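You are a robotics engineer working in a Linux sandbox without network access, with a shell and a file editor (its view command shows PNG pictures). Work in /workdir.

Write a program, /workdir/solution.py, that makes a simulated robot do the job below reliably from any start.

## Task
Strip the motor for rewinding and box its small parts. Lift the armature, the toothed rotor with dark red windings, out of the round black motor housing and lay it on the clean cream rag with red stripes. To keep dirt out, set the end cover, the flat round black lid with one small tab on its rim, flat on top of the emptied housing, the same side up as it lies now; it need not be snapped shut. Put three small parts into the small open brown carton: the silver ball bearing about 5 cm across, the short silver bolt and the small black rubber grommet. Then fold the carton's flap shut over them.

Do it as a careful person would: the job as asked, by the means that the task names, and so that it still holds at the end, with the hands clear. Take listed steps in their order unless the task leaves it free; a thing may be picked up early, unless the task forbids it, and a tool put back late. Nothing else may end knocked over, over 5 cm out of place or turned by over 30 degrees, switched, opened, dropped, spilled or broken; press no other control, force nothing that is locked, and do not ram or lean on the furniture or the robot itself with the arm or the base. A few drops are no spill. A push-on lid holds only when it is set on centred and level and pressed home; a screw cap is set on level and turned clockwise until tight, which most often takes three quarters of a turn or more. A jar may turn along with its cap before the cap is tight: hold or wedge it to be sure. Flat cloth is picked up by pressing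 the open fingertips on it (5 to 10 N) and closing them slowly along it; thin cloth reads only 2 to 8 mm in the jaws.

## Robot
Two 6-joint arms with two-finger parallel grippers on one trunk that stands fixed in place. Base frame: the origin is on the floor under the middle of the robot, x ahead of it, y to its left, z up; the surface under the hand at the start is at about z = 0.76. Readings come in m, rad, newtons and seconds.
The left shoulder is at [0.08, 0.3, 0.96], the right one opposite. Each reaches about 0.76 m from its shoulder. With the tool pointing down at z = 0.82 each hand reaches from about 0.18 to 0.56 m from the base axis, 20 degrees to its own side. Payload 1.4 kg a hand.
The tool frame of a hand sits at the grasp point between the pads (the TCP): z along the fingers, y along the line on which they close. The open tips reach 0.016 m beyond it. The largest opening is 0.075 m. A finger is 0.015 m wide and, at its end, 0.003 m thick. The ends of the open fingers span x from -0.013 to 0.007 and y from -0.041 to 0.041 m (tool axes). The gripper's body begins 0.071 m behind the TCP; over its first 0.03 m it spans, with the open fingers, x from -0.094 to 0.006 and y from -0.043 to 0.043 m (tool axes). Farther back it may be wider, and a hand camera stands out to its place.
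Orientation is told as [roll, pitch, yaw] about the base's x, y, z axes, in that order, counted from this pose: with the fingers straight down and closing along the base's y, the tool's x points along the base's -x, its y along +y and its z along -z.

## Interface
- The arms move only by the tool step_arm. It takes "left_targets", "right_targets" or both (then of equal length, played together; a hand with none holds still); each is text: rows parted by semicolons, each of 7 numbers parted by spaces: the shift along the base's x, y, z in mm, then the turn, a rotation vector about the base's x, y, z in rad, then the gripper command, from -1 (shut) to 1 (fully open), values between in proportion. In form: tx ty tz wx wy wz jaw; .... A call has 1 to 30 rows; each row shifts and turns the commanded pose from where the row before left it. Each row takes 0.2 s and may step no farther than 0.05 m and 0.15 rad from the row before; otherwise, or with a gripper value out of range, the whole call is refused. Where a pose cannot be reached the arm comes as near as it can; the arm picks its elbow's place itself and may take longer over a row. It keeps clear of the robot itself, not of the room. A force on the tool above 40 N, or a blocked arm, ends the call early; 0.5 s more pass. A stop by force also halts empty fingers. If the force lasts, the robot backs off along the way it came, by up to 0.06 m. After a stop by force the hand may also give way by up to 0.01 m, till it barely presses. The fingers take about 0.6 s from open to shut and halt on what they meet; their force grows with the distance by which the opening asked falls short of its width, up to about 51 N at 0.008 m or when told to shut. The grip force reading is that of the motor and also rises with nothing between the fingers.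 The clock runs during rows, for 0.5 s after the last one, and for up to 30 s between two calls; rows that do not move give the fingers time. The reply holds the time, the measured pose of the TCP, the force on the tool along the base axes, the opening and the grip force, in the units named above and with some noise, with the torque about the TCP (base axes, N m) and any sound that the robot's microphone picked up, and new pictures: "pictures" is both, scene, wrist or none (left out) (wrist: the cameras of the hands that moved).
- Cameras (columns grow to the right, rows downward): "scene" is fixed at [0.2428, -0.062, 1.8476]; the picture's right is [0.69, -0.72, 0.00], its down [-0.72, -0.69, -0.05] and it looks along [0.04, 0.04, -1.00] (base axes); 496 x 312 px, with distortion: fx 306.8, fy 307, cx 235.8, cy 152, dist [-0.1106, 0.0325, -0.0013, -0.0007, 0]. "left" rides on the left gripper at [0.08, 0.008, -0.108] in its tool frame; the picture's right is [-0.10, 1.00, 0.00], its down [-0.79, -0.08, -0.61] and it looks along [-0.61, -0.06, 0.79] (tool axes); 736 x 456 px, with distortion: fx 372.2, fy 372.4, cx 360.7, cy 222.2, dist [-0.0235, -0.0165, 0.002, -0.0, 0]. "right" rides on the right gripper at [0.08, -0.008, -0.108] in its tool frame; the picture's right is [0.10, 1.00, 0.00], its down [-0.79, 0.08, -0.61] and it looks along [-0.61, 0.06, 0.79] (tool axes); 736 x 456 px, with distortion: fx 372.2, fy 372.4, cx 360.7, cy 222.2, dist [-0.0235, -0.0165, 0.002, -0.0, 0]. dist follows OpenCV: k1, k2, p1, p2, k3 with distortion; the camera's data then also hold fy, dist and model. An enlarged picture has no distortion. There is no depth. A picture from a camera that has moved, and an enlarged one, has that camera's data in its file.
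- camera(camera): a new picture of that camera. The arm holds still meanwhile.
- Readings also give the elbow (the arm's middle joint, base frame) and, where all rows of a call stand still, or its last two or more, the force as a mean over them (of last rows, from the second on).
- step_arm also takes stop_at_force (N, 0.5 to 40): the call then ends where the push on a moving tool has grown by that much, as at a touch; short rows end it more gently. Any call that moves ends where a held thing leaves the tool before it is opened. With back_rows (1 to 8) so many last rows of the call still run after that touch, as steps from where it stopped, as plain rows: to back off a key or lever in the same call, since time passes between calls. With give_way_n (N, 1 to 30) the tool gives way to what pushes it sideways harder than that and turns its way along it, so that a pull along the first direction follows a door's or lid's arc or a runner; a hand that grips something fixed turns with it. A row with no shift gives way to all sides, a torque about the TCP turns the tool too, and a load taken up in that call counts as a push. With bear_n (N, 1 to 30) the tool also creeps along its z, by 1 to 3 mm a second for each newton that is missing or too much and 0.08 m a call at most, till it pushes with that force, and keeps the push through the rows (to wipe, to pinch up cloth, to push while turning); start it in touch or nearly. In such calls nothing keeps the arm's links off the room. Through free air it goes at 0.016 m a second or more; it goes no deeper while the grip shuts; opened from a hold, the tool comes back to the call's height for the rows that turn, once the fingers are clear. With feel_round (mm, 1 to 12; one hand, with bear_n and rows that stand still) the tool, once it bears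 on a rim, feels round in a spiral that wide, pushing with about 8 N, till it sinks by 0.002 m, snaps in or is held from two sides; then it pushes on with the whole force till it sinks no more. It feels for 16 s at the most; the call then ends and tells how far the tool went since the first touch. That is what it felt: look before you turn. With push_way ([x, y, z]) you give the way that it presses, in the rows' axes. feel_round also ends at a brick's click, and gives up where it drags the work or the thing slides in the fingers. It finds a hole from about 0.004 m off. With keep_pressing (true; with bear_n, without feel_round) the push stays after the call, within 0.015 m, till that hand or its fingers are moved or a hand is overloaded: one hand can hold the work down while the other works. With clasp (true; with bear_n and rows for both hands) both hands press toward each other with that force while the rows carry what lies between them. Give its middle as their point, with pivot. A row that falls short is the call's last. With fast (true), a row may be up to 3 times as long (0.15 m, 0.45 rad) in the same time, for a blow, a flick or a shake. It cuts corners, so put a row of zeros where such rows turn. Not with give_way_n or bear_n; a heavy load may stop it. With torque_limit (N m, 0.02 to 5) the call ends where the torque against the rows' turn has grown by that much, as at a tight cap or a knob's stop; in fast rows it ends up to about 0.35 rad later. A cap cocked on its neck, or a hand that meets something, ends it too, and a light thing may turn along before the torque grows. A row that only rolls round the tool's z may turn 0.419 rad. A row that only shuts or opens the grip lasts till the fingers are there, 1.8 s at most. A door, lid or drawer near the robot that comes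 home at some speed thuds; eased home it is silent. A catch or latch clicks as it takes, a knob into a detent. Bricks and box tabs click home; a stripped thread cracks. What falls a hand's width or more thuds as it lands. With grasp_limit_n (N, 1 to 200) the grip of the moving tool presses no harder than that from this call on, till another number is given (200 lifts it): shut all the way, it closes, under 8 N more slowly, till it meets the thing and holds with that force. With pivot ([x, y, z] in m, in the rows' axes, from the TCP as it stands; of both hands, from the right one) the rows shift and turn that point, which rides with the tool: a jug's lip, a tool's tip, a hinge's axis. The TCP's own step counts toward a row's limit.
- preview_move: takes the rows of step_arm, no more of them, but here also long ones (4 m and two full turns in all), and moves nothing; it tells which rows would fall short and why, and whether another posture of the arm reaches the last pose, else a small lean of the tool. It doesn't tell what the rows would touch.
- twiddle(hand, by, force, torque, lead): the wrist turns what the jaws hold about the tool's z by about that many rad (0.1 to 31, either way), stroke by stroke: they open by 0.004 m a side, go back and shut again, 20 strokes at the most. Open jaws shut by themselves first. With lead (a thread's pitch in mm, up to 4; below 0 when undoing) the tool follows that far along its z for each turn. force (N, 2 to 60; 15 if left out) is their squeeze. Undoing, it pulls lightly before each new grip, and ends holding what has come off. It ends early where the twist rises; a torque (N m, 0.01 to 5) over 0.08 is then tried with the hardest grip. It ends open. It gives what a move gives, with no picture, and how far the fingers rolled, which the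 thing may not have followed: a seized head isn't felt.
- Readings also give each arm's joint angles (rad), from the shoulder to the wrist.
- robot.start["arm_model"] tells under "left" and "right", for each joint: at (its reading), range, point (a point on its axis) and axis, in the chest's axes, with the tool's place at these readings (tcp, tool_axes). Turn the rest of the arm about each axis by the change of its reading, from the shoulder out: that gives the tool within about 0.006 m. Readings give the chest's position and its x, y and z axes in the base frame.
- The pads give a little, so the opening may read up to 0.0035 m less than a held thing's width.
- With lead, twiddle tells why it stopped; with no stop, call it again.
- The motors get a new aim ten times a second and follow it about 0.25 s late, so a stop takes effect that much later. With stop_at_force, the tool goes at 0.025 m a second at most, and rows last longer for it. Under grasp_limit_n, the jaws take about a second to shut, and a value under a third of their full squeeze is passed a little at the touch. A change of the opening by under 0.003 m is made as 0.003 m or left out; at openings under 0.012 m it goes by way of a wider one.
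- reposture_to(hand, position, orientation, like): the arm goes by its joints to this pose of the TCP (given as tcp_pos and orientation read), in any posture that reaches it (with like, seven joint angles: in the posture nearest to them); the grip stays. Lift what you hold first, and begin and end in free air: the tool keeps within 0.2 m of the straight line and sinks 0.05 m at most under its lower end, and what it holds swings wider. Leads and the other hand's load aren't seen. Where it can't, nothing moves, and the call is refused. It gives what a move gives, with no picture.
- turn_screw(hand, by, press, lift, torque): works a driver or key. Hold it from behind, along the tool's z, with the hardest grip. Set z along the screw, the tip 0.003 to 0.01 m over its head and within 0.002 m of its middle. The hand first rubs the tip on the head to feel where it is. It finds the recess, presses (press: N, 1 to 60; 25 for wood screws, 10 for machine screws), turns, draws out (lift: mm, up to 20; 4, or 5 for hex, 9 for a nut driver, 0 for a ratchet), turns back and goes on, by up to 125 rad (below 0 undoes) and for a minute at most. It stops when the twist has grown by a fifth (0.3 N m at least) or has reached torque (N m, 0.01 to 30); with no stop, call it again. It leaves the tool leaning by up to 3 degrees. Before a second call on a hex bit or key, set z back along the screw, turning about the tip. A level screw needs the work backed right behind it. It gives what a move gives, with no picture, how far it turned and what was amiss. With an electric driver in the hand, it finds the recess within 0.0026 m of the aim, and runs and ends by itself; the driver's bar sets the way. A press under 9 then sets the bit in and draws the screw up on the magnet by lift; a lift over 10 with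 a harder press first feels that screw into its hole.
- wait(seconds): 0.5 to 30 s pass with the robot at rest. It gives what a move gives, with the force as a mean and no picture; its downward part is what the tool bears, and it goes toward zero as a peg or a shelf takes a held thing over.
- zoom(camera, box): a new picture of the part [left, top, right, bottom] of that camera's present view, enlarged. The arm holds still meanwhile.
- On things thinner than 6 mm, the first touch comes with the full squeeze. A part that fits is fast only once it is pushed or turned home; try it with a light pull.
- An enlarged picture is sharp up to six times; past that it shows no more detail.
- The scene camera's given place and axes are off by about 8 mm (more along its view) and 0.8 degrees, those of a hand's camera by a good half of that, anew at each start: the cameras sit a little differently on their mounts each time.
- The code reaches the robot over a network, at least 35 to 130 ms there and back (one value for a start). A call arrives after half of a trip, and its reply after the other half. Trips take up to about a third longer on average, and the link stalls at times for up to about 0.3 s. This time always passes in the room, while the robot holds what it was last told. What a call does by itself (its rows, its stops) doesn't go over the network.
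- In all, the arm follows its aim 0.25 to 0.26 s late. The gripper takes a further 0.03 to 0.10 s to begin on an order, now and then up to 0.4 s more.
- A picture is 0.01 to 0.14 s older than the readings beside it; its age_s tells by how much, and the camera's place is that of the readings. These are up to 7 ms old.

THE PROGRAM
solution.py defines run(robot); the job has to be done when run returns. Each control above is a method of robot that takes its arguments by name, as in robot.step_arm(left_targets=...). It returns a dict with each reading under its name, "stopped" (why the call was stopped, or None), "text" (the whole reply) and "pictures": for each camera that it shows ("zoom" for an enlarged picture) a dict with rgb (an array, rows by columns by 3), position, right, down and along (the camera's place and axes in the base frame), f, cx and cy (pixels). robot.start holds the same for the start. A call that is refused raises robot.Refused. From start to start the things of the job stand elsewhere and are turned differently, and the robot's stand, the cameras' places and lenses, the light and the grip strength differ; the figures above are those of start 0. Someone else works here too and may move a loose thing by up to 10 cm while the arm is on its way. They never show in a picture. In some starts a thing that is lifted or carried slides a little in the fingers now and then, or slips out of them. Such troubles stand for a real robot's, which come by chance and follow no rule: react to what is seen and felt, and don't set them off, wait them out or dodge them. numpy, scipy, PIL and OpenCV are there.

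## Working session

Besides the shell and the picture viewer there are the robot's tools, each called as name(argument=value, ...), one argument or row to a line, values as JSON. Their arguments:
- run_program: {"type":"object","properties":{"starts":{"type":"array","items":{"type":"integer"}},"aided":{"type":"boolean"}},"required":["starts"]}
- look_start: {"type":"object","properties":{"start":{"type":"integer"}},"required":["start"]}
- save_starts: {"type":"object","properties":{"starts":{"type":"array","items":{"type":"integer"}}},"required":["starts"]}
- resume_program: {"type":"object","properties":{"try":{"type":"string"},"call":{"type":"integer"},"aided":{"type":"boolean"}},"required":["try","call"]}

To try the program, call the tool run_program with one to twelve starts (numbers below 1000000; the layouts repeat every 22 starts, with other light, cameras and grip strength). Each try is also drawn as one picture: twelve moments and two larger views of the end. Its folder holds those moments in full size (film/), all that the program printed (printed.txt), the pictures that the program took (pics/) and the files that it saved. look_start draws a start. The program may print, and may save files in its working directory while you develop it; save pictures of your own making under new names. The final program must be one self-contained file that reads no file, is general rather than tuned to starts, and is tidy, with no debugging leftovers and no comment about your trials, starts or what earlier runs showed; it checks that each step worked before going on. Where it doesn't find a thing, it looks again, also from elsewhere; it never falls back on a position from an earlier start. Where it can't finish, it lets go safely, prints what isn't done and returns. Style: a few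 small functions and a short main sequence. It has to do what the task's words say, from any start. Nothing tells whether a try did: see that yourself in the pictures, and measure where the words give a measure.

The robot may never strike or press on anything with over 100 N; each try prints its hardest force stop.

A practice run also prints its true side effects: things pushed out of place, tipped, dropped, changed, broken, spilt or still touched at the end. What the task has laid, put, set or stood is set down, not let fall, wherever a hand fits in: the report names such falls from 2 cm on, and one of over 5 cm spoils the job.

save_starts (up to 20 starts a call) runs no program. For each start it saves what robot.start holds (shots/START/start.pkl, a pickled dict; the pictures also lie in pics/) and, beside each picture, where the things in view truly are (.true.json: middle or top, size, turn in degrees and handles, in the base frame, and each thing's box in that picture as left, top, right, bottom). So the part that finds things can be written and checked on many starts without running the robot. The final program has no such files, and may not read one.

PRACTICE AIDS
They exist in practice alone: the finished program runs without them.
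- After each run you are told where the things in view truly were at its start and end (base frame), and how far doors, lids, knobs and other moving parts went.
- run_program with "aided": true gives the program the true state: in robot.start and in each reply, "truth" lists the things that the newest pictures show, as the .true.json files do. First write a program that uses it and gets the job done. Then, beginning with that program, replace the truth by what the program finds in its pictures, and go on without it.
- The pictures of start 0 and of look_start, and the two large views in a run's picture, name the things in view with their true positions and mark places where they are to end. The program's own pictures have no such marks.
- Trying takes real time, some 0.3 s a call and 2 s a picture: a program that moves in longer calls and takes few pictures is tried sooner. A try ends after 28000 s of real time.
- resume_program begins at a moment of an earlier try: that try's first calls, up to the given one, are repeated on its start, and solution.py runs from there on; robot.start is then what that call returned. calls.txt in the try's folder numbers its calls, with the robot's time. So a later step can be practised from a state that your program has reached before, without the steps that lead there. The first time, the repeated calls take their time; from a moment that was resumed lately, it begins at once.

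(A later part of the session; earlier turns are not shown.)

```bash
cd /workdir && cat src/e_planning.py dev/log.py; ls runs/045_start205 runs/045_start205/film; cat runs/045_start205/calls.txt | sed -n 130,175p | cut -c1-220
```

```text
# ---------------------------------------------------------------- the things and how to hold them

def pinch(rotation, place, opening, height):
    """Tool pose with the pads round this place and the fingertips' lowest corner at this height over it."""
    corners = [[x, y * opening / 2, 0.016] for x in (-0.004, 0.007) for y in (-1, 1)]
    pose = frame(rotation, place - 0.011 * rotation[:, 2])
    return shifted(pose, UP * (place[2] + height - apply(pose, corners)[:, 2].min()))


def round_grasps(height, tilts=(0, 0.2, 0.4, 0.55, 0.65)):
    """Across a round thing from any side, with the fingertips at this height."""
    return lambda thing, opening: [(tilt ** 2, pinch(attitude(yaw, tilt), thing.place, opening, height))
                                   for yaw, tilt in product(turns(20), tilts)]


def cover_grasps(thing, opening):
    """By the tab, with the fingers' straight edges or their fins toward the cover."""
    ways = [(0, tilt, max(0.063, 0.056 + 0.02 * np.tan(tilt))) for tilt in (0, 0.2, 0.35, 0.5, 0.6)]
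    ways += [(np.pi, tilt, max(0.064, 0.073 - 0.02 * tilt)) for tilt in (0.3, 0.45, 0.6)]
    return [(tilt ** 2, pinch(attitude(thing.yaw + flip, tilt), thing.place + radius * heading(thing.yaw), opening, 0.004))
            for flip, tilt, radius in ways]


def bolt_grasps(thing, opening):
    """Best across the head and the top of the shank; taken askew, the bolt turns into line with the pads."""
    head = thing.place - 0.002 * heading(thing.yaw)
    return [(2 * tilt ** 2 + min(2 * abs(np.sin(skew)), 1), pinch(attitude(thing.yaw + skew, tilt), head, opening, 0.001))
            for skew, tilt in product(turns(15), (-0.2, 0, 0.2, 0.35, 0.5, 0.65))]


def standing_grasps(thing, opening):
    """By its two faces, over the bore."""
    return [(tilt ** 2, pinch(attitude(thing.yaw + skew, tilt), thing.place + 0.034 * UP, opening, -0.004))
            for skew, tilt in product(turns(180), (0, 0.2, 0.4, 0.55))]


def hollow(solid, inside):
    return solid[~inside(*abs(solid.T[:2])) | (solid[:, 2] == 0)]


CARTON_BODY = hollow(lattice((-55, 55), (-42.5, 42.5), (0, 115)), lambda u, v: (u < 0.054) & (v < 0.041))
OPEN_FLAP = apply(frame(turn([OPEN_FOLD, 0, 0]), [0, 0.0425, CARTON_HEIGHT]), lattice((-50, 50), (0, 49), (0, 0)))

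Kind = namedtuple("Kind", "find least shape grasps opening held force", defaults=[None] * 4)
KINDS = {
    "carton": Kind(find_carton, 0.4, np.concatenate([CARTON_BODY, OPEN_FLAP])),
    "rag": Kind(find_rag, 0.35, column(1, 0, 0)),
    "armature": Kind(find_armature, 0.3, np.concatenate([column(40, 0, 45), column(14, 45, 70)]),
                     round_grasps(0.045, (0, 0.2, 0.3)), 0.05, (0.022, 0.034), 200),
    "cover": Kind(find_cover, 0.5, np.concatenate([column(47, 0, 29), lattice((47, 72), (-10, 10), (0, 16))]),
                  cover_grasps, 0.036, (0.015, 0.024), 200),
    "housing": Kind(find_housing, 0.55, hollow(column(48, 0, 46), lambda u, v: np.hypot(u, v) < 0.043)),
    "bearing": Kind(find_bearing, 0.68, column(26, 0, 15), round_grasps(0.003), 0.068, (0.044, 0.056), 200),
    "grommet": Kind(find_grommet, 0.62, column(13, 0, 22), round_grasps(0.009), 0.044, (0.012, 0.034), 20),
    "bolt": Kind(find_bolt, 0.54, lattice((-10, 10), (-5, 5), (0, 10)), bolt_grasps, 0.03, (0.0025, 0.022), 200),
}
STANDING_BEARING = Kind(find_standing_bearing, 0.32, column(26, -7.5, 7.5)[:, [0, 2, 1]] + 0.026 * UP,
                        standing_grasps, 0.044, (0.01, 0.02), 200)


def kind_of(name, thing):
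    return STANDING_BEARING if thing.on_rim else KINDS[name]


def pose_of(thing):
    return frame(turn(UP * thing.yaw), thing.place)


def points_of(name, thing):
    return apply(pose_of(thing), kind_of(name, thing).shape)


# ---------------------------------------------------------------- planning

Way = namedtuple("Way", "cost side poses detail", defaults=[None])
NO_WAY = Way(np.inf, None, [])


def strain(side, poses):
    """Grows as the joints come near their limits, the arm near the trunk, or the elbow near to straight."""
    joints = np.array([joints_for(side, pose) for pose in poses])
    inward = np.max(-SIDES[side] * joints[:, 0])
    margins = np.append(np.minimum(joints - JOINT_LOW, JOINT_HIGH - joints).min(0), 1.32 - inward)
    stretch = 2 * max(1.05 - joints[:, 2].min(), 0) ** 2
    return np.inf if margins.min() < 0.02 else np.sum(np.clip(1 - margins / 0.3, 0, 1) ** 2) + stretch


def clearance(room, points):
    return min(room.query(points, distance_upper_bound=0.03)[0].min(), 0.03)


def crowding(room, points, poses):
    """Grows as the hand comes near to things; more than a brush is ruled out."""
    gaps = np.array([room.query(apply(pose, points), distance_upper_bound=0.022)[0] for pose in poses])
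    return np.inf if (gaps < 0.0045).sum() > 5 else np.sum(np.clip((0.022 - gaps.min(1)) / 0.015, 0, None) ** 3)


def hidden(room, grasp):
    """Whether something stands between the hand's camera and what the fingers are about to take."""
    return clearance(room, apply(grasp, np.linspace([0.08, 0, -0.143], [0, 0, 0.011], 30))) < 0.006


def lead_in(side, pose):
    """From aloft down to a pose, the last of it along the fingers."""
    hover = in_reach(side, back(pose, 0.07))
    top = aloft(side, hover)
    return [top, between(top, hover, 0.5), hover, in_reach(side, back(pose, 0.045)), in_reach(side, back(pose, 0.02))]


def carry_path(grasp, start, target, spin, rise, slant, shares):
    """Poses that lift a held thing, take it level to the target while spinning it, and lower it."""
    held, lifted = frame(position=-start) @ grasp, start - slant * rise * grasp[:3, 2]
    top = max(start[2] + rise, target[2] + 0.02)
    level = [at_height(frame(turn(UP * share * spin), lifted + share * (target - lifted)), top) @ held for share in shares]
    return [grasp, *level, frame(turn(UP * spin), target) @ held]


def rise_over(room, name, thing, target):
    """The least lift that takes a thing over all that lies on its way."""
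    points = points_of(name, thing)[::5]
    way = [np.append((target - thing.place)[:2], 0) * share for share in np.linspace(0, 1, 12)]
    return next((rise for rise in np.arange(0.025, 0.16, 0.005)
                 if min(clearance(room, points + shift + UP * rise) for shift in way) > 0.02), 0.16)


MOUTH = np.array([0.052, 0.0395])


def way_into(carton, rotation, hand, load):
    """Poses that lower hand and load into the carton, in the middle of its mouth, as deep as there is room."""
    own = turn(-UP * carton.yaw) @ rotation
    points, lowest = np.concatenate([hand, load]) @ own.T, (load @ own.T)[:, 2].min()
    poses, fall = [], np.inf
    for depth in np.arange(0.01, 0.095, 0.003):
        z = CARTON_HEIGHT - depth - lowest
        inside = points[points[:, 2] + z < CARTON_HEIGHT + 0.003, :2]
        low, high = inside.min(0), inside.max(0)
        if (MOUTH - (high - low) / 2).min() < 0.006:
            break
        poses.append(frame(rotation, apply(pose_of(carton), [*-(low + high) / 2, z])))
        fall = CARTON_HEIGHT - depth
    return fall, [shifted(pose, UP * 0.035) for pose in poses[:1]] + poses


def ways_into(carton, hand, load):
    ways = product(turns(90), (0, -0.15, 0.15), (0, 0.1, 0.2, 0.3, 0.4, 0.5), (0, -0.15, 0.15))
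    for flip, skew, tilt, bank in ways:
        fall, poses = way_into(carton, attitude(carton.yaw + flip + skew, tilt, bank), hand, load)
        if poses:
            yield Way(20 * max(fall, 0.035) + 0.5 * (abs(skew) + abs(bank)), "right", poses[:1] + poses[:0:-5][::-1])


def flap_path(carton, rotation, along, angles):
    """The shut fingertips go in under the flap, deep enough to pass its edge, and then round its hinge."""
    hinge, slope = np.array([along, 0.0425, CARTON_HEIGHT]), np.arccos(-rotation[2, 2])
    spots = [[0, 0.034, 0.008 - (0.029 + 0.021 * np.cos(slope)) / np.sin(slope)]]
    spots += [0.036 * np.array([0, np.cos(angle), np.sin(angle)]) for angle in angles]
    return [frame(rotation, apply(pose_of(carton), hinge + spot) - 0.016 * rotation[:, 2]) for spot in spots]


def ways_round_flap(carton):
    bearings = turns(22.5, 202.5, np.radians(11.25))
    for side, bearing, slope, roll in product(SIDES, bearings, (0.55, 0.7, 0.85, 1.0), turns(30)):
        rotation = attitude(carton.yaw - np.pi / 2 + bearing, slope) @ turn(UP * roll)
        along = -0.03 * np.sin(bearing) ** 3
        poses = flap_path(carton, rotation, along, np.radians([0, 45, 90, 135, 172]))
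        yield Way(0.3 * abs(bearing) + 2 * (1 - slope) ** 2, side, poses, along)

# ---- development logging
import pickle, time, traceback
np.set_printoptions(precision=2, suppress=True, linewidth=200)
NAMES = dict(armature='motor armature', cover='motor end cover', housing='motor housing', bearing='old bearing', bolt='short bolt', grommet='rubber grommet', carton='small open carton', rag='clean cream rag', flap='carton flap')
TRUTH, RECORDS, G = {}, [], {}
_print = print
def say(*a):
    with open('log.txt', 'a') as f: _print('[%3d %4.0f]' % (G['spy'].n, G['spy'].clock), *a, file=f)
def print(*a): say('>>', *a); _print(*a)
class Spy:
    def __init__(s, r): s.r, s.n, s.clock, s.last = r, 0, 0, []
    def __getattr__(s, k):
        a = getattr(s.r, k)
        if k in ('start', 'Refused'): return a
        def f(**kw):
            s.n += 1; r = a(**kw); s.clock = r.get('clock', s.clock); s.last = s.last[-2:] + [r]
            for l in r['text'].split('\n'):
                if 'heard' in l or 'out of reach' in l or 'fall short' in l: say('   !', l[:150])
            if r.get('stopped'): say('   ! STOP', r['stopped'])
            if r.get('pictures'):
                for t in r.get('truth', []):
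                    for n, full in NAMES.items():
                        if t['name'] == full:
                            o = TRUTH.get(n); TRUTH[n] = t
                            key = lambda t: (np.array(t['centre']) * 1000).round().astype(int).tolist() + [t.get('yaw'), t.get('tilt'), t.get('now')]
                            if o and (np.linalg.norm(np.subtract(o['centre'], t['centre'])) > 0.0025 or abs(o.get('tilt', 0) - t.get('tilt', 0)) > 2 or abs(o.get('now', 0) - t.get('now', 0)) > 2):
                                say('   ~', n, key(o), '->', key(t))
                            elif o: TRUTH[n] = dict(t, centre=o['centre'], tilt=o.get('tilt', 0), now=o.get('now', 0), exact=t['centre'])
            return r
        return f
def peek():
    if 'truth' in G['spy'].r.start: G['spy'].camera(camera='scene')
def describe(source):
    vs = source.views if isinstance(source, Mosaic) else [source]
    return dict(wood=source.wood, views=[dict(sum=int(v.rgb.sum()), pose=v.pose, lens=v.lens, dist=v.dist, free=cv2.imencode('.png', v.free)[1]) for v in vs], mosaic=isinstance(source, Mosaic))
def wrap_finder(name, find):
    def f(source, middle, half):
        F = sorted(find(source, middle, half), key=lambda x: -x.score)
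        RECORDS.append(dict(name=name, n=G['spy'].n, source=describe(source), middle=middle, half=half, found=[tuple(x) for x in F], truth={k: dict(v) for k, v in TRUTH.items()}))
        scene = isinstance(source, Mosaic)
        if scene and (name in G['bench'].boxed or name in ('bolt', 'grommet') and np.max(half) > 0.05): pass
        elif scene and (np.max(half) > 0.05 or not F or F[0].score < KINDS[name].least + 0.1):
            say('  ', 'scene' if scene else source.side, name, 'all' if np.max(half) > 0.05 else 'near', ['%.2f (%d,%d) %d' % (x.score, *(x.place - (middle if np.max(half) < 0.05 else 0))[:2] * 1000, np.degrees(x.yaw)) for x in F[:2]])
        return F
    return f
for _n in KINDS: KINDS[_n] = KINDS[_n]._replace(find=wrap_finder(_n, KINDS[_n].find))
def hook(owner, name, before=None, after=None):
    f = getattr(owner, name) if isinstance(owner, type) else globals()[name]
    def g(*a, **k):
        if before: before(*a, **k)
        r = f(*a, **k)
        if after: after(r, *a, **k)
        return r
    setattr(owner, name, g) if isinstance(owner, type) else globals().__setitem__(name, g)
def err(arm): return 'miss %s %s' % (((arm.pose() - arm.goal)[:3, 3] * 1000).round(1), np.degrees(turn_between(arm.goal, arm.pose())).round(1))
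def wayd(w):
    if w is NO_WAY: return 'NONE'
    z = w.poses[0][:3, 2]; return '%s cost %.2f slope %.2f detail %s joints %s' % (w.side, w.cost, np.arccos(-z[2]), w.detail and round(float(w.detail), 3), joints_for(w.side, w.poses[0]))
hook(Bench, '__init__', after=lambda r, b, robot: G.update(bench=b))
def _tracked(r, name, view, thing):
    RECORDS.append(dict(name='t_' + name, thing=tuple(thing), n=G['spy'].n, source=describe(view), middle=thing.place, half=0.018, found=[tuple(r)], truth={k: dict(v) for k, v in TRUTH.items()}))
    say('  ', view.side, name, '%.2f' % r.score, ((r.place - thing.place)[:2] * 1000).round().astype(int), int(np.degrees(r.yaw - thing.yaw)))
hook(None, 'track', after=_tracked)
def _cf(r, source, middle, half, yaws, fold):
    if not isinstance(source, Mosaic) and half in (0.016, 0.04): _tracked(best(r), 'carton', source, G['bench'].things['carton'])
hook(None, 'carton_fits', after=_cf)
hook(Arm, 'press_down', before=lambda arm: (peek(), G.update(g=arm.goal, e=err(arm), n0=G['spy'].n, f=arm.reading('force'))), after=lambda r, arm: say('touch', G['e'], 'steps', G['spy'].n - G['n0'] - 1, ((arm.pose() - G['g'])[:3, 3] * 1000).round(1), G['f'], G['spy'].last[-2][arm.side + '_force']))
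hook(Bench, 'locate', after=lambda r, b, name, sources: (len(sources) > 1 or not r) and say('   locate', name, len(sources), r and b.things[name]))
hook(Bench, 'search_all_over', after=lambda r, b, name, sources: r.score and name in PARTS and say('   all', name, len(sources), 'BOXED' * (name in b.boxed), '%.2f (%d,%d) %d' % (r.score, *r.place[:2] * 1000, np.degrees(r.yaw)), 'RIM' * r.on_rim))
hook(Bench, 'choose', after=lambda r, *a, **k: say('way', wayd(r)))
hook(Bench, 'check_flap', after=lambda r, b, s: say('fold', np.degrees(b.fold), b.things['carton'].score))
hook(Arm, 'jaws', after=lambda r, arm, w, **k: (say('jaws', w, '->', r, arm.reading('grip_force'), err(arm)), k and peek()))
hook(Arm, 'let_go', before=lambda arm, w: arm.load and arm.load.name in PARTS and peek())
hook(None, 'pick_up', before=lambda b, n, w: say('PICK', n))
def _save(bench, done, act, attempts):
    index = [j[1] for j in JOB].index(done)
    if index <= G.get('stage', -1): return
    G['stage'] = index; say('== STEP', index, JOB[index][0])
    cal = bench.calibration
    st = dict(n=G['spy'].n, index=index, cal=dict(values=cal.values, wood=cal.wood, whole=cal.whole.__dict__), arms={s: {k: v for k, v in a.__dict__.items() if k not in ('robot', 'calibration', 'reply', 'load')} for s, a in bench.arms.items()},
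              bench={k: v for k, v in bench.__dict__.items() if k not in ('robot', 'calibration', 'arms', 'things', 'first_sight')}, things={k: tuple(v) for k, v in bench.things.items()}, truth=TRUTH)
    pickle.dump(st, open('ck_%d.pkl' % index, 'wb'))
hook(None, 'accomplish', before=_save)
def first_mosaic(run):
    import glob
    from PIL import Image
    d = pickle.load(open(run + '/records.pkl', 'rb'))[0]['source']; vs = []
    ims = {int(im.sum()): im for im in (np.array(Image.open(f).convert('RGB')) for f in sorted(glob.glob(run + '/pics/*_zoom.png'))[:40])}
    for x in d['views']:
        v = View.__new__(View); v.rgb, v.pose, v.lens, v.dist, v.free = ims[x['sum']], x['pose'], x['lens'], x['dist'], cv2.imdecode(x['free'], 0); vs.append(v)
    return Mosaic(vs, d['wood'])
RESUME = FRESH = None; BOXED = ()
_run = run
def run(robot):
    G['spy'] = robot = Spy(robot); t0 = time.process_time()
    try:
        if RESUME is None: _run(robot)
        else:
            st = pickle.load(open('/workdir/runs/' + RESUME, 'rb')); robot.n = st['n']; TRUTH.update(st['truth'])
            cal = Calibration.__new__(Calibration); cal.__dict__.update(st['cal']); w = View.__new__(View); w.__dict__.update(cal.whole); cal.whole = w
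            b = Bench.__new__(Bench); b.__dict__.update(st['bench'], robot=robot, calibration=cal, arms={}, things={k: Found(*v) for k, v in st['things'].items()})
            for s, d in st['arms'].items():
                a = b.arms[s] = Arm.__new__(Arm); a.__dict__.update(d, robot=robot, calibration=cal, reply=robot.start, load=None)
            G['bench'] = b
            b.__dict__.setdefault('strictness', dict.fromkeys(KINDS, 1.0))
            b.first_sight = first_mosaic('/workdir/runs/' + RESUME.split('/')[0])
            for n in BOXED: mark_boxed(b, n)
            if FRESH:
                for a in b.arms.values(): a.take_stock(); a.width = a.reading('opening')
                b.look_over()
            for _, *step in JOB[st['index']:]:
                if not accomplish(b, *step): print('Not done'); break
            else: print('The job is done.')
    except Exception:
        print(traceback.format_exc())
    pickle.dump(RECORDS, open('records.pkl', 'wb'))
    print('cpu %.0f' % (time.process_time() - t0))
runs/045_start205:
calls.txt
ck_2.pkl
film
film.png
log.txt
pics
printed.txt
records.pkl
solution.py

runs/045_start205/film:
00_0s.png
01_23s.png
02_43s.png
03_69s.png
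04_87s.png
05_147s.png
06_176s.png
07_225s.png
08_269s.png
09_341s.png
10_406s.png
11_492s.png
130 211.4 s zoom
131 211.5 s zoom
132 211.6 s zoom
133 211.8 s zoom
134 212.2 s zoom
135 212.3 s zoom
136 212.4 s zoom
137 212.6 s zoom
138 212.7 s zoom
139 212.8 s zoom
140 213.0 s zoom
141 213.1 s zoom
142 213.2 s zoom
143 213.4 s zoom
144 224.9 s preview_move
145 231.6 s step_arm
146 233.6 s step_arm
147 235.4 s step_arm
148 236.2 s step_arm
149 237.9 s step_arm
150 239.2 s step_arm
151 240.4 s step_arm
152 241.2 s step_arm
153 242.4 s step_arm
154 246.9 s step_arm
155 248.9 s step_arm
156 250.7 s step_arm
157 252.4 s step_arm
158 259.0 s step_arm
159 259.1 s zoom
160 259.3 s zoom
161 259.4 s zoom
162 259.5 s zoom
163 259.7 s zoom
164 259.9 s zoom
165 260.1 s zoom
166 260.2 s zoom
167 260.3 s zoom
168 260.5 s zoom
169 269.0 s preview_move
170 275.7 s step_arm
171 276.9 s step_arm
172 279.0 s step_arm
173 280.8 s step_arm
174 281.6 s step_arm
175 283.3 s step_arm
```

```bash
cd /workdir && cat src/d_finding.py src/b_calibration.py
```

```text
# ---------------------------------------------------------------- finding things

Found = namedtuple("Found", "score place yaw on_rim", defaults=[False])  # place: the middle of the thing's foot
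NOTHING = Found(0.0, np.zeros(3), 0.0)
WORK_MIDDLE, WORK_HALF = np.array([0.44, 0.04, TABLE]), np.array([0.25, 0.59])
HOUSING_HEIGHT, CARTON_HEIGHT = 0.046, 0.115
OPEN_FOLD = 0.2  # the open flap's angle over the level
NEAR = 0.05  # a search narrower than this follows a thing that is known to be there


def within(distance, limit):
    """Soft-edged mask, in millimetres."""
    return np.clip(0.5 + (limit - distance) / 1.5, 0, 1)


def box(u, v, length, width):
    """Distance from a rectangle's outline, below zero inside."""
    return np.maximum(abs(u) - length / 2, abs(v) - width / 2)


def only(where, template):
    return np.where(where, template, np.nan)


def darkness(tint):
    light = tint.mean(2)
    return np.clip((0.62 - light / np.clip(np.percentile(light, 80), 0.55, 1.1)) / 0.3, 0, 1)


def redness(tint):
    return np.clip((tint[..., 0] - tint[..., 1]) / (tint.mean(2) + 0.1), 0, 0.4) / 0.4


def greyness(tint):
    return blur(np.clip(tint[..., 1:].mean(2) / 0.4, 0, 1) * (1 - redness(tint)), 1.5)


def specks(tint):
    light = np.log(tint.mean(2) + 0.1)
    return np.clip(light - blur(light, 4), -0.1, 0.5) / 0.3


def sparks(tint):
    """Small bright spots on a dark ground."""
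    light = np.log(tint.mean(2) + 0.1).astype(np.float32)
    ground = cv2.morphologyEx(light, cv2.MORPH_OPEN, np.ones((9, 9)))
    return np.clip(blur(np.minimum(light - ground, 0.5) * (ground < -0.43), 1) / 0.25, 0, 1)


def grooves(tint):
    """Narrow strips that are darker than what lies on both sides."""
    light = np.log(tint.mean(2) + 0.05).astype(np.float32)
    ground = cv2.morphologyEx(light, cv2.MORPH_CLOSE, cv2.getStructuringElement(cv2.MORPH_ELLIPSE, (11, 11)))
    return np.clip((ground - light) / 0.6, 0, 1)


def warmth(tint):
    return blur((tint[..., 0] - tint[..., 2]) / (tint.mean(2) + 0.1), 1)


def brownness(tint):
    return np.clip(warmth(tint) / 0.2, 0, 1)


def edges(tint):
    slopes = np.gradient(blur(np.log(tint.mean(2) + 0.1), 0.8))
    return np.clip(np.hypot(*slopes) / 0.06, 0, 1)


def glints(tint):
    return blur(edges(tint), 1) * (1 - blur(darkness(tint), 2))


def steel(tint):
    """Colder in colour than what lies around, and not black."""
    shade = np.clip(128 + 400 * warmth(tint), 0, 255).astype(np.uint8)
    return np.clip((cv2.medianBlur(shade, 35).astype(np.float32) - shade - 6) / 26, 0, 1) * within(15, 100 * tint.mean(2))


def silhouette(u, v, sight, sections):
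    """Distance from the outline of a solid; its level sections are given as rise: distance(u, v)."""
    shares = {rise: rise / (sight[2] - rise) for rise in sections}
    return np.min([sections[rise]((u + share * sight[0]) / (1 + share), (v + share * sight[1]) / (1 + share))
                   for rise, share in shares.items()], 0)


def correlate(image, seen, template):
    """Normalised correlation that leaves out what is not in sight, and is low on faint things."""
    def total(values, kernel):
        return cv2.filter2D(values.astype(np.float32), -1, kernel.astype(np.float32), borderType=cv2.BORDER_CONSTANT)
    mask, template, image = np.isfinite(template), np.nan_to_num(template), image * seen
    count = np.maximum(total(seen, mask), 1)
    a, b = total(image, mask) / count, total(seen, template) / count
    own, other = total(image ** 2, mask) / count - a * a, total(seen, template ** 2) / count - b * b
    spread = template[mask].var()
    scores = (total(image, template) / count - a * b) / np.sqrt((own.clip(0) + 0.1 * spread) * other.clip(spread))
    return scores * np.clip(count / mask.sum() / 0.65, 0, 1)


def match(source, middle, half, height, step, size, paint, yaws=(0.0,), count=1):
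    """Best places and turns at which a painted pattern fits what the source sees at this height over the middle."""
    points = grid(middle, np.add(half, size), middle[2], step)
    colours, weights = source.sample(points + UP * height)
    tint, seen = colours / source.wood, weights > 0
    sight = source.pose[:3, 3] - middle - UP * height
    offsets, images, layers = grid((0, 0), size, 0, step) * 1000, {}, []
    for yaw in yaws:
        u, v, _ = np.moveaxis(offsets @ turn(UP * yaw), -1, 0)
        parts = []
        for feature, template in paint(u, v, 1000 * sight @ turn(UP * yaw)):
            if feature not in images:
                images[feature] = feature(tint)
            parts.append(correlate(images[feature], seen, template))
        layers.append(np.mean(parts, 0))
    edge, found = round(size / step), []
    scores, which = (f(layers, 0)[edge:-edge, edge:-edge] for f in (np.max, np.argmax))
    for _ in range(count):
        score, cell = peak(scores)
        i, j = np.unravel_index(scores.argmax(), scores.shape)
        if cell is not None:
            found.append(Found(float(score), points[edge, edge] + step * np.append(cell, 0), yaws[which[i, j]]))
        scores[max(i - edge, 0):i + edge + 1, max(j - edge, 0):j + edge + 1] = -1
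    return found


def best(candidates):
    return max(candidates, key=lambda found: found.score, default=NOTHING)


def dark_cylinders(source, middle, half, radius, height, count):
    def disc(u, v, _):
        return [(darkness, only(np.hypot(u, v) < radius + 11, within(np.hypot(u, v), radius + 2)))]

    def outline(u, v, sight):
        rises = np.linspace(-height / 2, height / 2, 9)
        distance = silhouette(u, v, sight, dict.fromkeys(rises, lambda u, v: np.hypot(u, v) - radius))
        return [(darkness, only((distance < 5) & (distance > -10), within(distance, 0)))]
    waist = height / 2000
    if np.max(half) < NEAR:
        return match(source, middle, half, waist, 0.001, radius / 1000 + waist + 0.008, outline)
    return [fine for rough in match(source, middle, half, waist, 0.002, radius / 1000 + 0.012, disc, count=count)
            for fine in dark_cylinders(source, rough.place, 0.014, radius, height, 1)]


def alone(source, found, front):
    """Mark a small thing down by how much is going on, or is out of sight, on the table right around it."""
    points = grid(found.place, 0.035, TABLE + 0.005, 0.001)
    colours, weights = source.sample(points)
    ring, tint = abs(np.linalg.norm((points - found.place)[..., :2], axis=2) - 0.025) < 0.005, colours / source.wood
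    unrest = np.where(weights > 0, edges(tint) + brownness(tint) + darkness(tint), 1.5)
    unrest = unrest[ring & (points[..., 0] > min(front + 0.004, found.place[0]))].mean()
    return found._replace(score=found.score - 0.4 * max(unrest - 0.2, 0))


def find_armature(source, middle, half):
    """It may lean, so the place is taken under the commutator, between the windings and the shaft's top."""
    def windings(u, v, _):
        r = np.hypot(u, v)
        return [(redness, only((r > 20) & (r < 40), within(r, 31)))]

    def shaft(u, v, _):
        return [(greyness, only(np.hypot(u, v) < 16, within(np.hypot(u, v), 10.5)))]

    def upright(body):
        top = best(match(source, body.place, 0.02, 0.0615, 0.001, 0.017, shaft))
        return body._replace(place=0.25 * body.place + 0.75 * top.place) if top.score > 0.35 else body
    return [upright(body) for body in match(source, middle, half, 0.037, 0.001, 0.04, windings, count=2)]


def find_housing(source, middle, half):
    return dark_cylinders(source, middle, half, 48, 46, 3)


def find_grommet(source, middle, half):
    return dark_cylinders(source, middle, half, 12, 22, 8)


def find_bearing(source, middle, half):
    def seal(u, v, _):
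        r = np.hypot(u, v)
        return [(grooves, only((r > 11) & (r < 26), within(abs(r - 18.2), 3)))]
    return match(source, middle, half, 0.015, 0.001, 0.027, seal, count=3)


def find_standing_bearing(source, middle, half):
    """The bearing on its rim; the yaw is the way it would roll."""
    def section(rise):
        return lambda u, v: box(u, v, 2 * np.sqrt(26.1 ** 2 - rise ** 2), 15)

    def wheel(u, v, sight):
        outline = silhouette(u, v, sight, {rise: section(rise) for rise in range(-26, 27, 4)})
        share = (np.sign(sight[1]) * 7.5 - v) / (sight[1] - v + 1e-6)
        face, body = within(np.hypot(u + share * (sight[0] - u), share * sight[2]), 26), within(outline, 0)
        return [(edges, only(outline < 14, np.maximum(within(abs(outline), 1.2), body * (1 + face) / 2))),
                (steel, only(outline < 7, body * (1 - face)))]
    fits = match(source, middle, half, 0.026, 0.001, 0.056, wheel, turns(7.5, 180))
    return [found._replace(on_rim=True) for found in fits]


def find_rolled_bearing(mosaic, before, others):
    """A fallen bearing may stand where the table looks changed, and where the points of other things don't explain it."""
    rise, eye = 0.026 * UP, mosaic.pose[:3, 3]
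    points = grid(WORK_MIDDLE, WORK_HALF, TABLE, 0.002) + rise
    explained = cKDTree(eye + (others - eye) * (points[0, 0, 2] - eye[2]) / (others[:, 2:] - eye[2]))
    (now, seen), (then, known) = mosaic.sample(points), before.sample(points)
    bare = (seen * known > 0) & (explained.query(points, distance_upper_bound=0.01)[0] > 0.005)
    change = blur(bare * np.minimum(abs(np.log((now.mean(2) + 8) / (then.mean(2) + 8))), 0.5), 7)
    spots = points[(change == cv2.dilate(change, np.ones((21, 21)))) & (change > 0.23)]
    return [found for spot in spots for found in find_standing_bearing(mosaic, spot - rise, 0.035)
            if explained.query(found.place + rise)[0] > 0.01]


def cover_tops(source, middle, half, yaws, radius=35.7):
    def screws(u, v, _):
        off = np.hypot(np.maximum(abs(u), abs(v)) - radius, np.minimum(abs(u), abs(v)))
        return [(sparks, only(off < 7, within(off, 2)))]
    return match(source, middle, half, 0.0285, 0.0007, 0.044, screws, yaws)


def find_cover(source, middle, half):
    """The cover's axis by its four screws, with the yaw toward its tab."""
    def tab(u, v, _):
        outline, eyelet = box(u - 60, v, 24, 21), np.hypot(u - 60, v)
        return [(darkness, only((np.hypot(u, v) > 58) & (outline < 8), within(outline, 0))),
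                (sparks, only(eyelet < 8, within(abs(eyelet - 4.2), 1)))]
    return [Found(min(disc.score + 0.1, top.score, side.score + 0.2), top.place, side.yaw)
            for disc in dark_cylinders(source, middle, half, 47, 29, 4)
            for top in cover_tops(source, disc.place, 0.012, turns(1.5, 90))
            for side in match(source, top.place, 0.007, 0.016, 0.001, 0.082, tab, turns(90, about=top.yaw))]


def find_bolt(source, middle, half):
    """The yaw runs from the head to the tip."""
    def blob(u, v, _):
        r = np.hypot(u, v)
        return [(feature, only((r < 6) | (abs(r - 15) < 4), within(r, 8))) for feature in (steel, glints)]

    def section(head, shank):
        return lambda u, v: np.minimum(box(u + 6.8, v, 4.4, head), box(u - 2, v, 14, shank))

    def shape(u, v, sight):
        outline = silhouette(u, v, sight, {-3: section(6, 2), -2: section(9, 6), 0: section(11, 6),
                                           2: section(9, 2), 4: section(5, -9)})
        return [(steel, only(outline < 6, within(outline, 0)))]
    if np.max(half) < NEAR:
        return match(source, middle, half, 0.005, 0.0006, 0.021, shape, turns(7.5))
    return [fine._replace(score=min(fine.score, rough.score + 0.1))
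            for rough in match(source, middle, half, 0.005, 0.001, 0.02, blob, count=10)
            for fine in find_bolt(source, rough.place, 0.01)]


def find_rag(source, middle, half):
    def stripes(u, v, _):
        return [(redness, only((abs(abs(v) - 70) < 22) & (abs(u) < 115), within(box(u, abs(v) - 70, 187, 12), 0)))]
    return match(source, middle, half, 0.002, 0.003, 0.15, stripes, turns(5, 180))


def carton_fits(source, middle, half, yaws, fold):
    """The carton near a place, with its flap to the left of the yaw and folded up by this angle."""
    def shape(u, v, sight):
        slant, length = np.sin(fold) * sight[0] / sight[2], np.cos(fold) - np.sin(fold) * sight[1] / sight[2] + 1e-6
        rim = box(u, v, 107, 82)
        flap = box(u + slant * np.clip((v - 42) / length, 0, 49), v - 42 - 24.5 * length, 101, 49 * abs(length))
        # A hand hides much of the flap from its own camera, so there the rim counts twice.
        rim_again = [(edges, only(abs(rim) < 9, within(abs(rim), 2.5)))] if isinstance(source, View) else []
        return [(specks, only((rim > -8) & (rim < 1.5), within(abs(rim), 1.7))), *rim_again,
                (brownness, only((rim < 0) | (flap < 0), within(rim, 0) * within(-flap, 0))),
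                (edges, only((flap < 5) & (flap > -14) & (abs(v - 42) > 6 * abs(length)), within(abs(flap), 2)))]
    return [best([rough, *match(source, rough.place, 0.006, CARTON_HEIGHT, 0.001, 0.11, shape, turns(0.5, 7, rough.yaw))])
            for rough in match(source, middle, half, CARTON_HEIGHT, 0.002, 0.11, shape, yaws)]


def find_carton(source, middle, half):
    def blob(u, v, _):
        return [(brownness, only(np.hypot(u, v) < 100, within(np.hypot(u, v), 55)))]
    if np.max(half) < NEAR:
        return carton_fits(source, middle, half, turns(5), OPEN_FOLD)
    return [found for spot in match(source, middle, half, CARTON_HEIGHT, 0.005, 0.1, blob, count=3)
            for found in carton_fits(source, spot.place, 0.045, turns(5), OPEN_FOLD)]


def find_clutter(mosaic, views):
    """Points of the dark things that stand on the table: what nearly every picture shows as dark."""
    level = grid(BENCH_MIDDLE, BENCH_HALF, TABLE, 0.005)
    heights, rises = np.zeros(level.shape[:2], np.float32), np.arange(0.01, 0.16, 0.01)
    for rise in rises:
        seen, bright = 0, 0
        for source in [mosaic, *views]:
            colours, weights = source.sample(level + UP * rise)
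            seen, bright = seen + (weights > 0), bright + (weights > 0) * ((colours / source.wood).mean(2) > 0.52)
        heights[(seen >= 3) & (bright <= 0.2 * seen) & (heights > rise - 0.025)] = rise
    heights = cv2.medianBlur(heights, 3)
    return np.concatenate([level[heights > rise - 0.001] + UP * (rise - lower) for rise in rises for lower in (0, 0.005)])


def front_edge(mosaic):
    """How far ahead the table begins."""
    points = grid([0.28, 0.1], [0.12, 0.35], TABLE, 0.003)
    colours, weights = mosaic.sample(points)
    bright = ((colours / mosaic.wood).mean(2) > 0.75).sum(1) > 0.3 * (weights > 0).sum(1)
    return points[~bright, 0, 0].max(initial=0.16)

# ---------------------------------------------------------------- calibration

BENCH_MIDDLE, BENCH_HALF = np.array([0.5, 0.05, TABLE]), np.array([0.34, 0.62])
FINGERTIPS = np.array([[0.006, -0.039, 0.015], [0.006, 0.039, 0.015]])


class Calibration:
    """What is truly off in the scene camera's pose and in each arm's joints and camera mount."""

    SPREAD = np.concatenate([[0.01] * 3, [0.008] * 3] + 2 * [
        [0.008, 0.012, 0.012, 0.05, 0.03, 0.04], [0.015] * 6, [0.005] * 3, [0.004] * 3])

    def __init__(self, picture):
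        self.values = np.zeros(len(self.SPREAD))
        self.whole, self.wood = View(picture), None

    def part(self, side):
        return self.values[6:24] if side == "left" else self.values[24:]

    def scene(self, given):
        return frame(turn(self.values[:3]) @ given[:3, :3], given[:3, 3] + self.values[3:6])

    def joint_error(self, side, joints):
        return self.part(side)[:6] + self.part(side)[6:12] * gravity_levers(joints)

    def tool(self, side, read):
        joints = joints_for(side, read)
        return tool_pose(side, joints + self.joint_error(side, joints))

    def mount(self, side, read, given):
        """The hand camera's pose in the tool frame."""
        nominal, error = np.linalg.inv(read) @ given, self.part(side)[12:]
        return frame(turn(error[:3]) @ nominal[:3, :3], nominal[:3, 3] + error[3:])

    def place(self, view):
        view.pose = self.tool(view.side, view.read) @ self.mount(view.side, view.read, view.given)
        return view

    def misfit(self, scene, views):
        """Millimetres by which the hand cameras' sight lines miss the matched spots of the table."""
        eye, parts = self.scene(scene), []
        for view in views:
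            rays = view.scene_rays @ eye[:3, :3].T
            spots = eye[:3, 3] + rays * (TABLE - eye[2, 3]) / rays[:, 2:]
            parts.append(sight_gap(apply(np.linalg.inv(self.place(view).pose), spots), view.own_rays))
        return np.concatenate(parts)

    def fit(self, scene, views, tips):
        def residuals(scaled):
            self.values = scaled * self.SPREAD
            misfit = self.misfit(scene, views)
            parts = [scaled, np.sign(misfit) * np.sqrt(np.sqrt(1 + (misfit / 0.8) ** 2) - 1)]
            for side, (view, rays) in tips.items():
                mount = self.mount(side, view.read, view.given)
                parts.append(sight_gap(apply(np.linalg.inv(mount), FINGERTIPS), rays) / 0.2)
            return np.concatenate(parts)
        self.values = least_squares(residuals, self.values / self.SPREAD, max_nfev=40, ftol=1e-4).x * self.SPREAD
        return np.median(np.abs(self.misfit(scene, views)))


def sight_gap(points, rays):
    return 1000 * (points - rays * points[:, 2:] / rays[:, 2:])[:, :2].ravel()


def grain(colours, weights):
    """Fine texture, freed of shading and contrast."""
    gray = np.log(colours.mean(2) + 8)
    band = blur(gray, 1) - blur(gray, 4)
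    return band / (np.sqrt(blur(band ** 2, 5)) + 0.008) * cv2.erode((weights > 0).astype(np.uint8), np.ones((7, 7)))


def match_table(view, mosaic, chart, reach):
    """Pair a few spots of a hand picture with the same spots on the scene camera's chart of the table."""
    points, bare, chart_grain = chart
    step = points[1, 0, 0] - points[0, 0, 0]
    half, search = 16, int(reach / step)
    colours, weights = view.sample(points)
    weights = weights * (np.linalg.norm(points - view.pose[:3, 3], axis=2) < 0.48)
    texture, edge = grain(colours, weights), half + search
    seen = cv2.blur(((weights > 0) & (colours.mean(2) > 40)).astype(np.float32), (2 * half + 7,) * 2) > 0.93
    padded, own, found = np.pad(chart_grain, edge), [], []
    for i, j in np.argwhere((seen & bare)[half:-half:12, half:-half:12]) * 12 + half:
        scores = cv2.matchTemplate(padded[i:i + 2 * edge + 1, j:j + 2 * edge + 1],
                                   texture[i - half:i + half + 1, j - half:j + half + 1], cv2.TM_CCOEFF_NORMED)
        score, place = peak(scores)
        if place is not None and score > 0.3:
            own.append(points[i, j, :2] / step)
            found.append(own[-1] + place - search)
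    if len(own) < 20:
        return False
    warp, agree = cv2.findHomography(np.array(own), np.array(found), cv2.RANSAC, 1.2)
    if warp is None or agree.sum() < max(20, 0.25 * len(own)):
        return False
    own = np.array(own, np.float32)[agree.ravel() > 0]
    own = cv2.kmeans(own, 8, None, (cv2.TERM_CRITERIA_MAX_ITER, 10, 0), 1, cv2.KMEANS_PP_CENTERS)[2]
    found = cv2.perspectiveTransform(own[None], warp)[0]
    view.own_rays, view.scene_rays = (apply(np.linalg.inv(pose), np.column_stack([spots * step, [TABLE] * 8]))
                                      for pose, spots in ((view.pose, own), (mosaic.pose, found)))
    return True


def table_chart(mosaic, step, bare_only):
    """Points of the table, which of them to match, and their texture."""
    points = grid(BENCH_MIDDLE, BENCH_HALF, TABLE, step)
    colours, weights = mosaic.sample(points)
    tint = blur(colours, 0.002 / step) / mosaic.wood + 1e-3
    bare = (tint.min(2) > 0.4) & (tint[..., 0] / tint[..., 2] < 1.17)
    return points, (blur(bare, 0.008 / step) > 0.97) | (not bare_only), grain(colours, weights)


def wood_colour(source):
    colours, weights = source.sample(grid(BENCH_MIDDLE, BENCH_HALF, TABLE, 0.004))
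    seen = colours[weights > 0] if weights.any() else np.full((1, 3), 200.0)
    low, high = np.percentile(seen.sum(1), [60, 90])
    return np.median(seen[(seen.sum(1) >= low) & (seen.sum(1) <= high)], 0)


def hand_outline(views):
    """The hand is what stays dark in all its camera's pictures."""
    bright = np.percentile([view.rgb.mean(2) for view in views], 85, axis=0)
    return bright, bright < 0.5 * np.median(bright[:bright.shape[0] // 3])


def fingertip_rays(view, bright):
    pixels = []
    for u, v in view.project(apply(view.read, FINGERTIPS)):
        left, top = int(u) - 40, int(v) - 40
        window = cv2.resize(bright[top:top + 80, left:left + 80].astype(np.float32), None, fx=4, fy=4)
        dark = (window < np.percentile(window, [2, 60]).mean()).astype(np.uint8)
        _, labels, stats, _ = cv2.connectedComponentsWithStats(dark)
        rows, columns = np.nonzero(labels == 1 + stats[1:, cv2.CC_STAT_AREA].argmax())
        pixels.append((np.array([columns[rows < rows.min() + 12].mean() + 0.5, rows.min()]) / 4 - 0.5) + [left, top])
    return view.rays(pixels)
```

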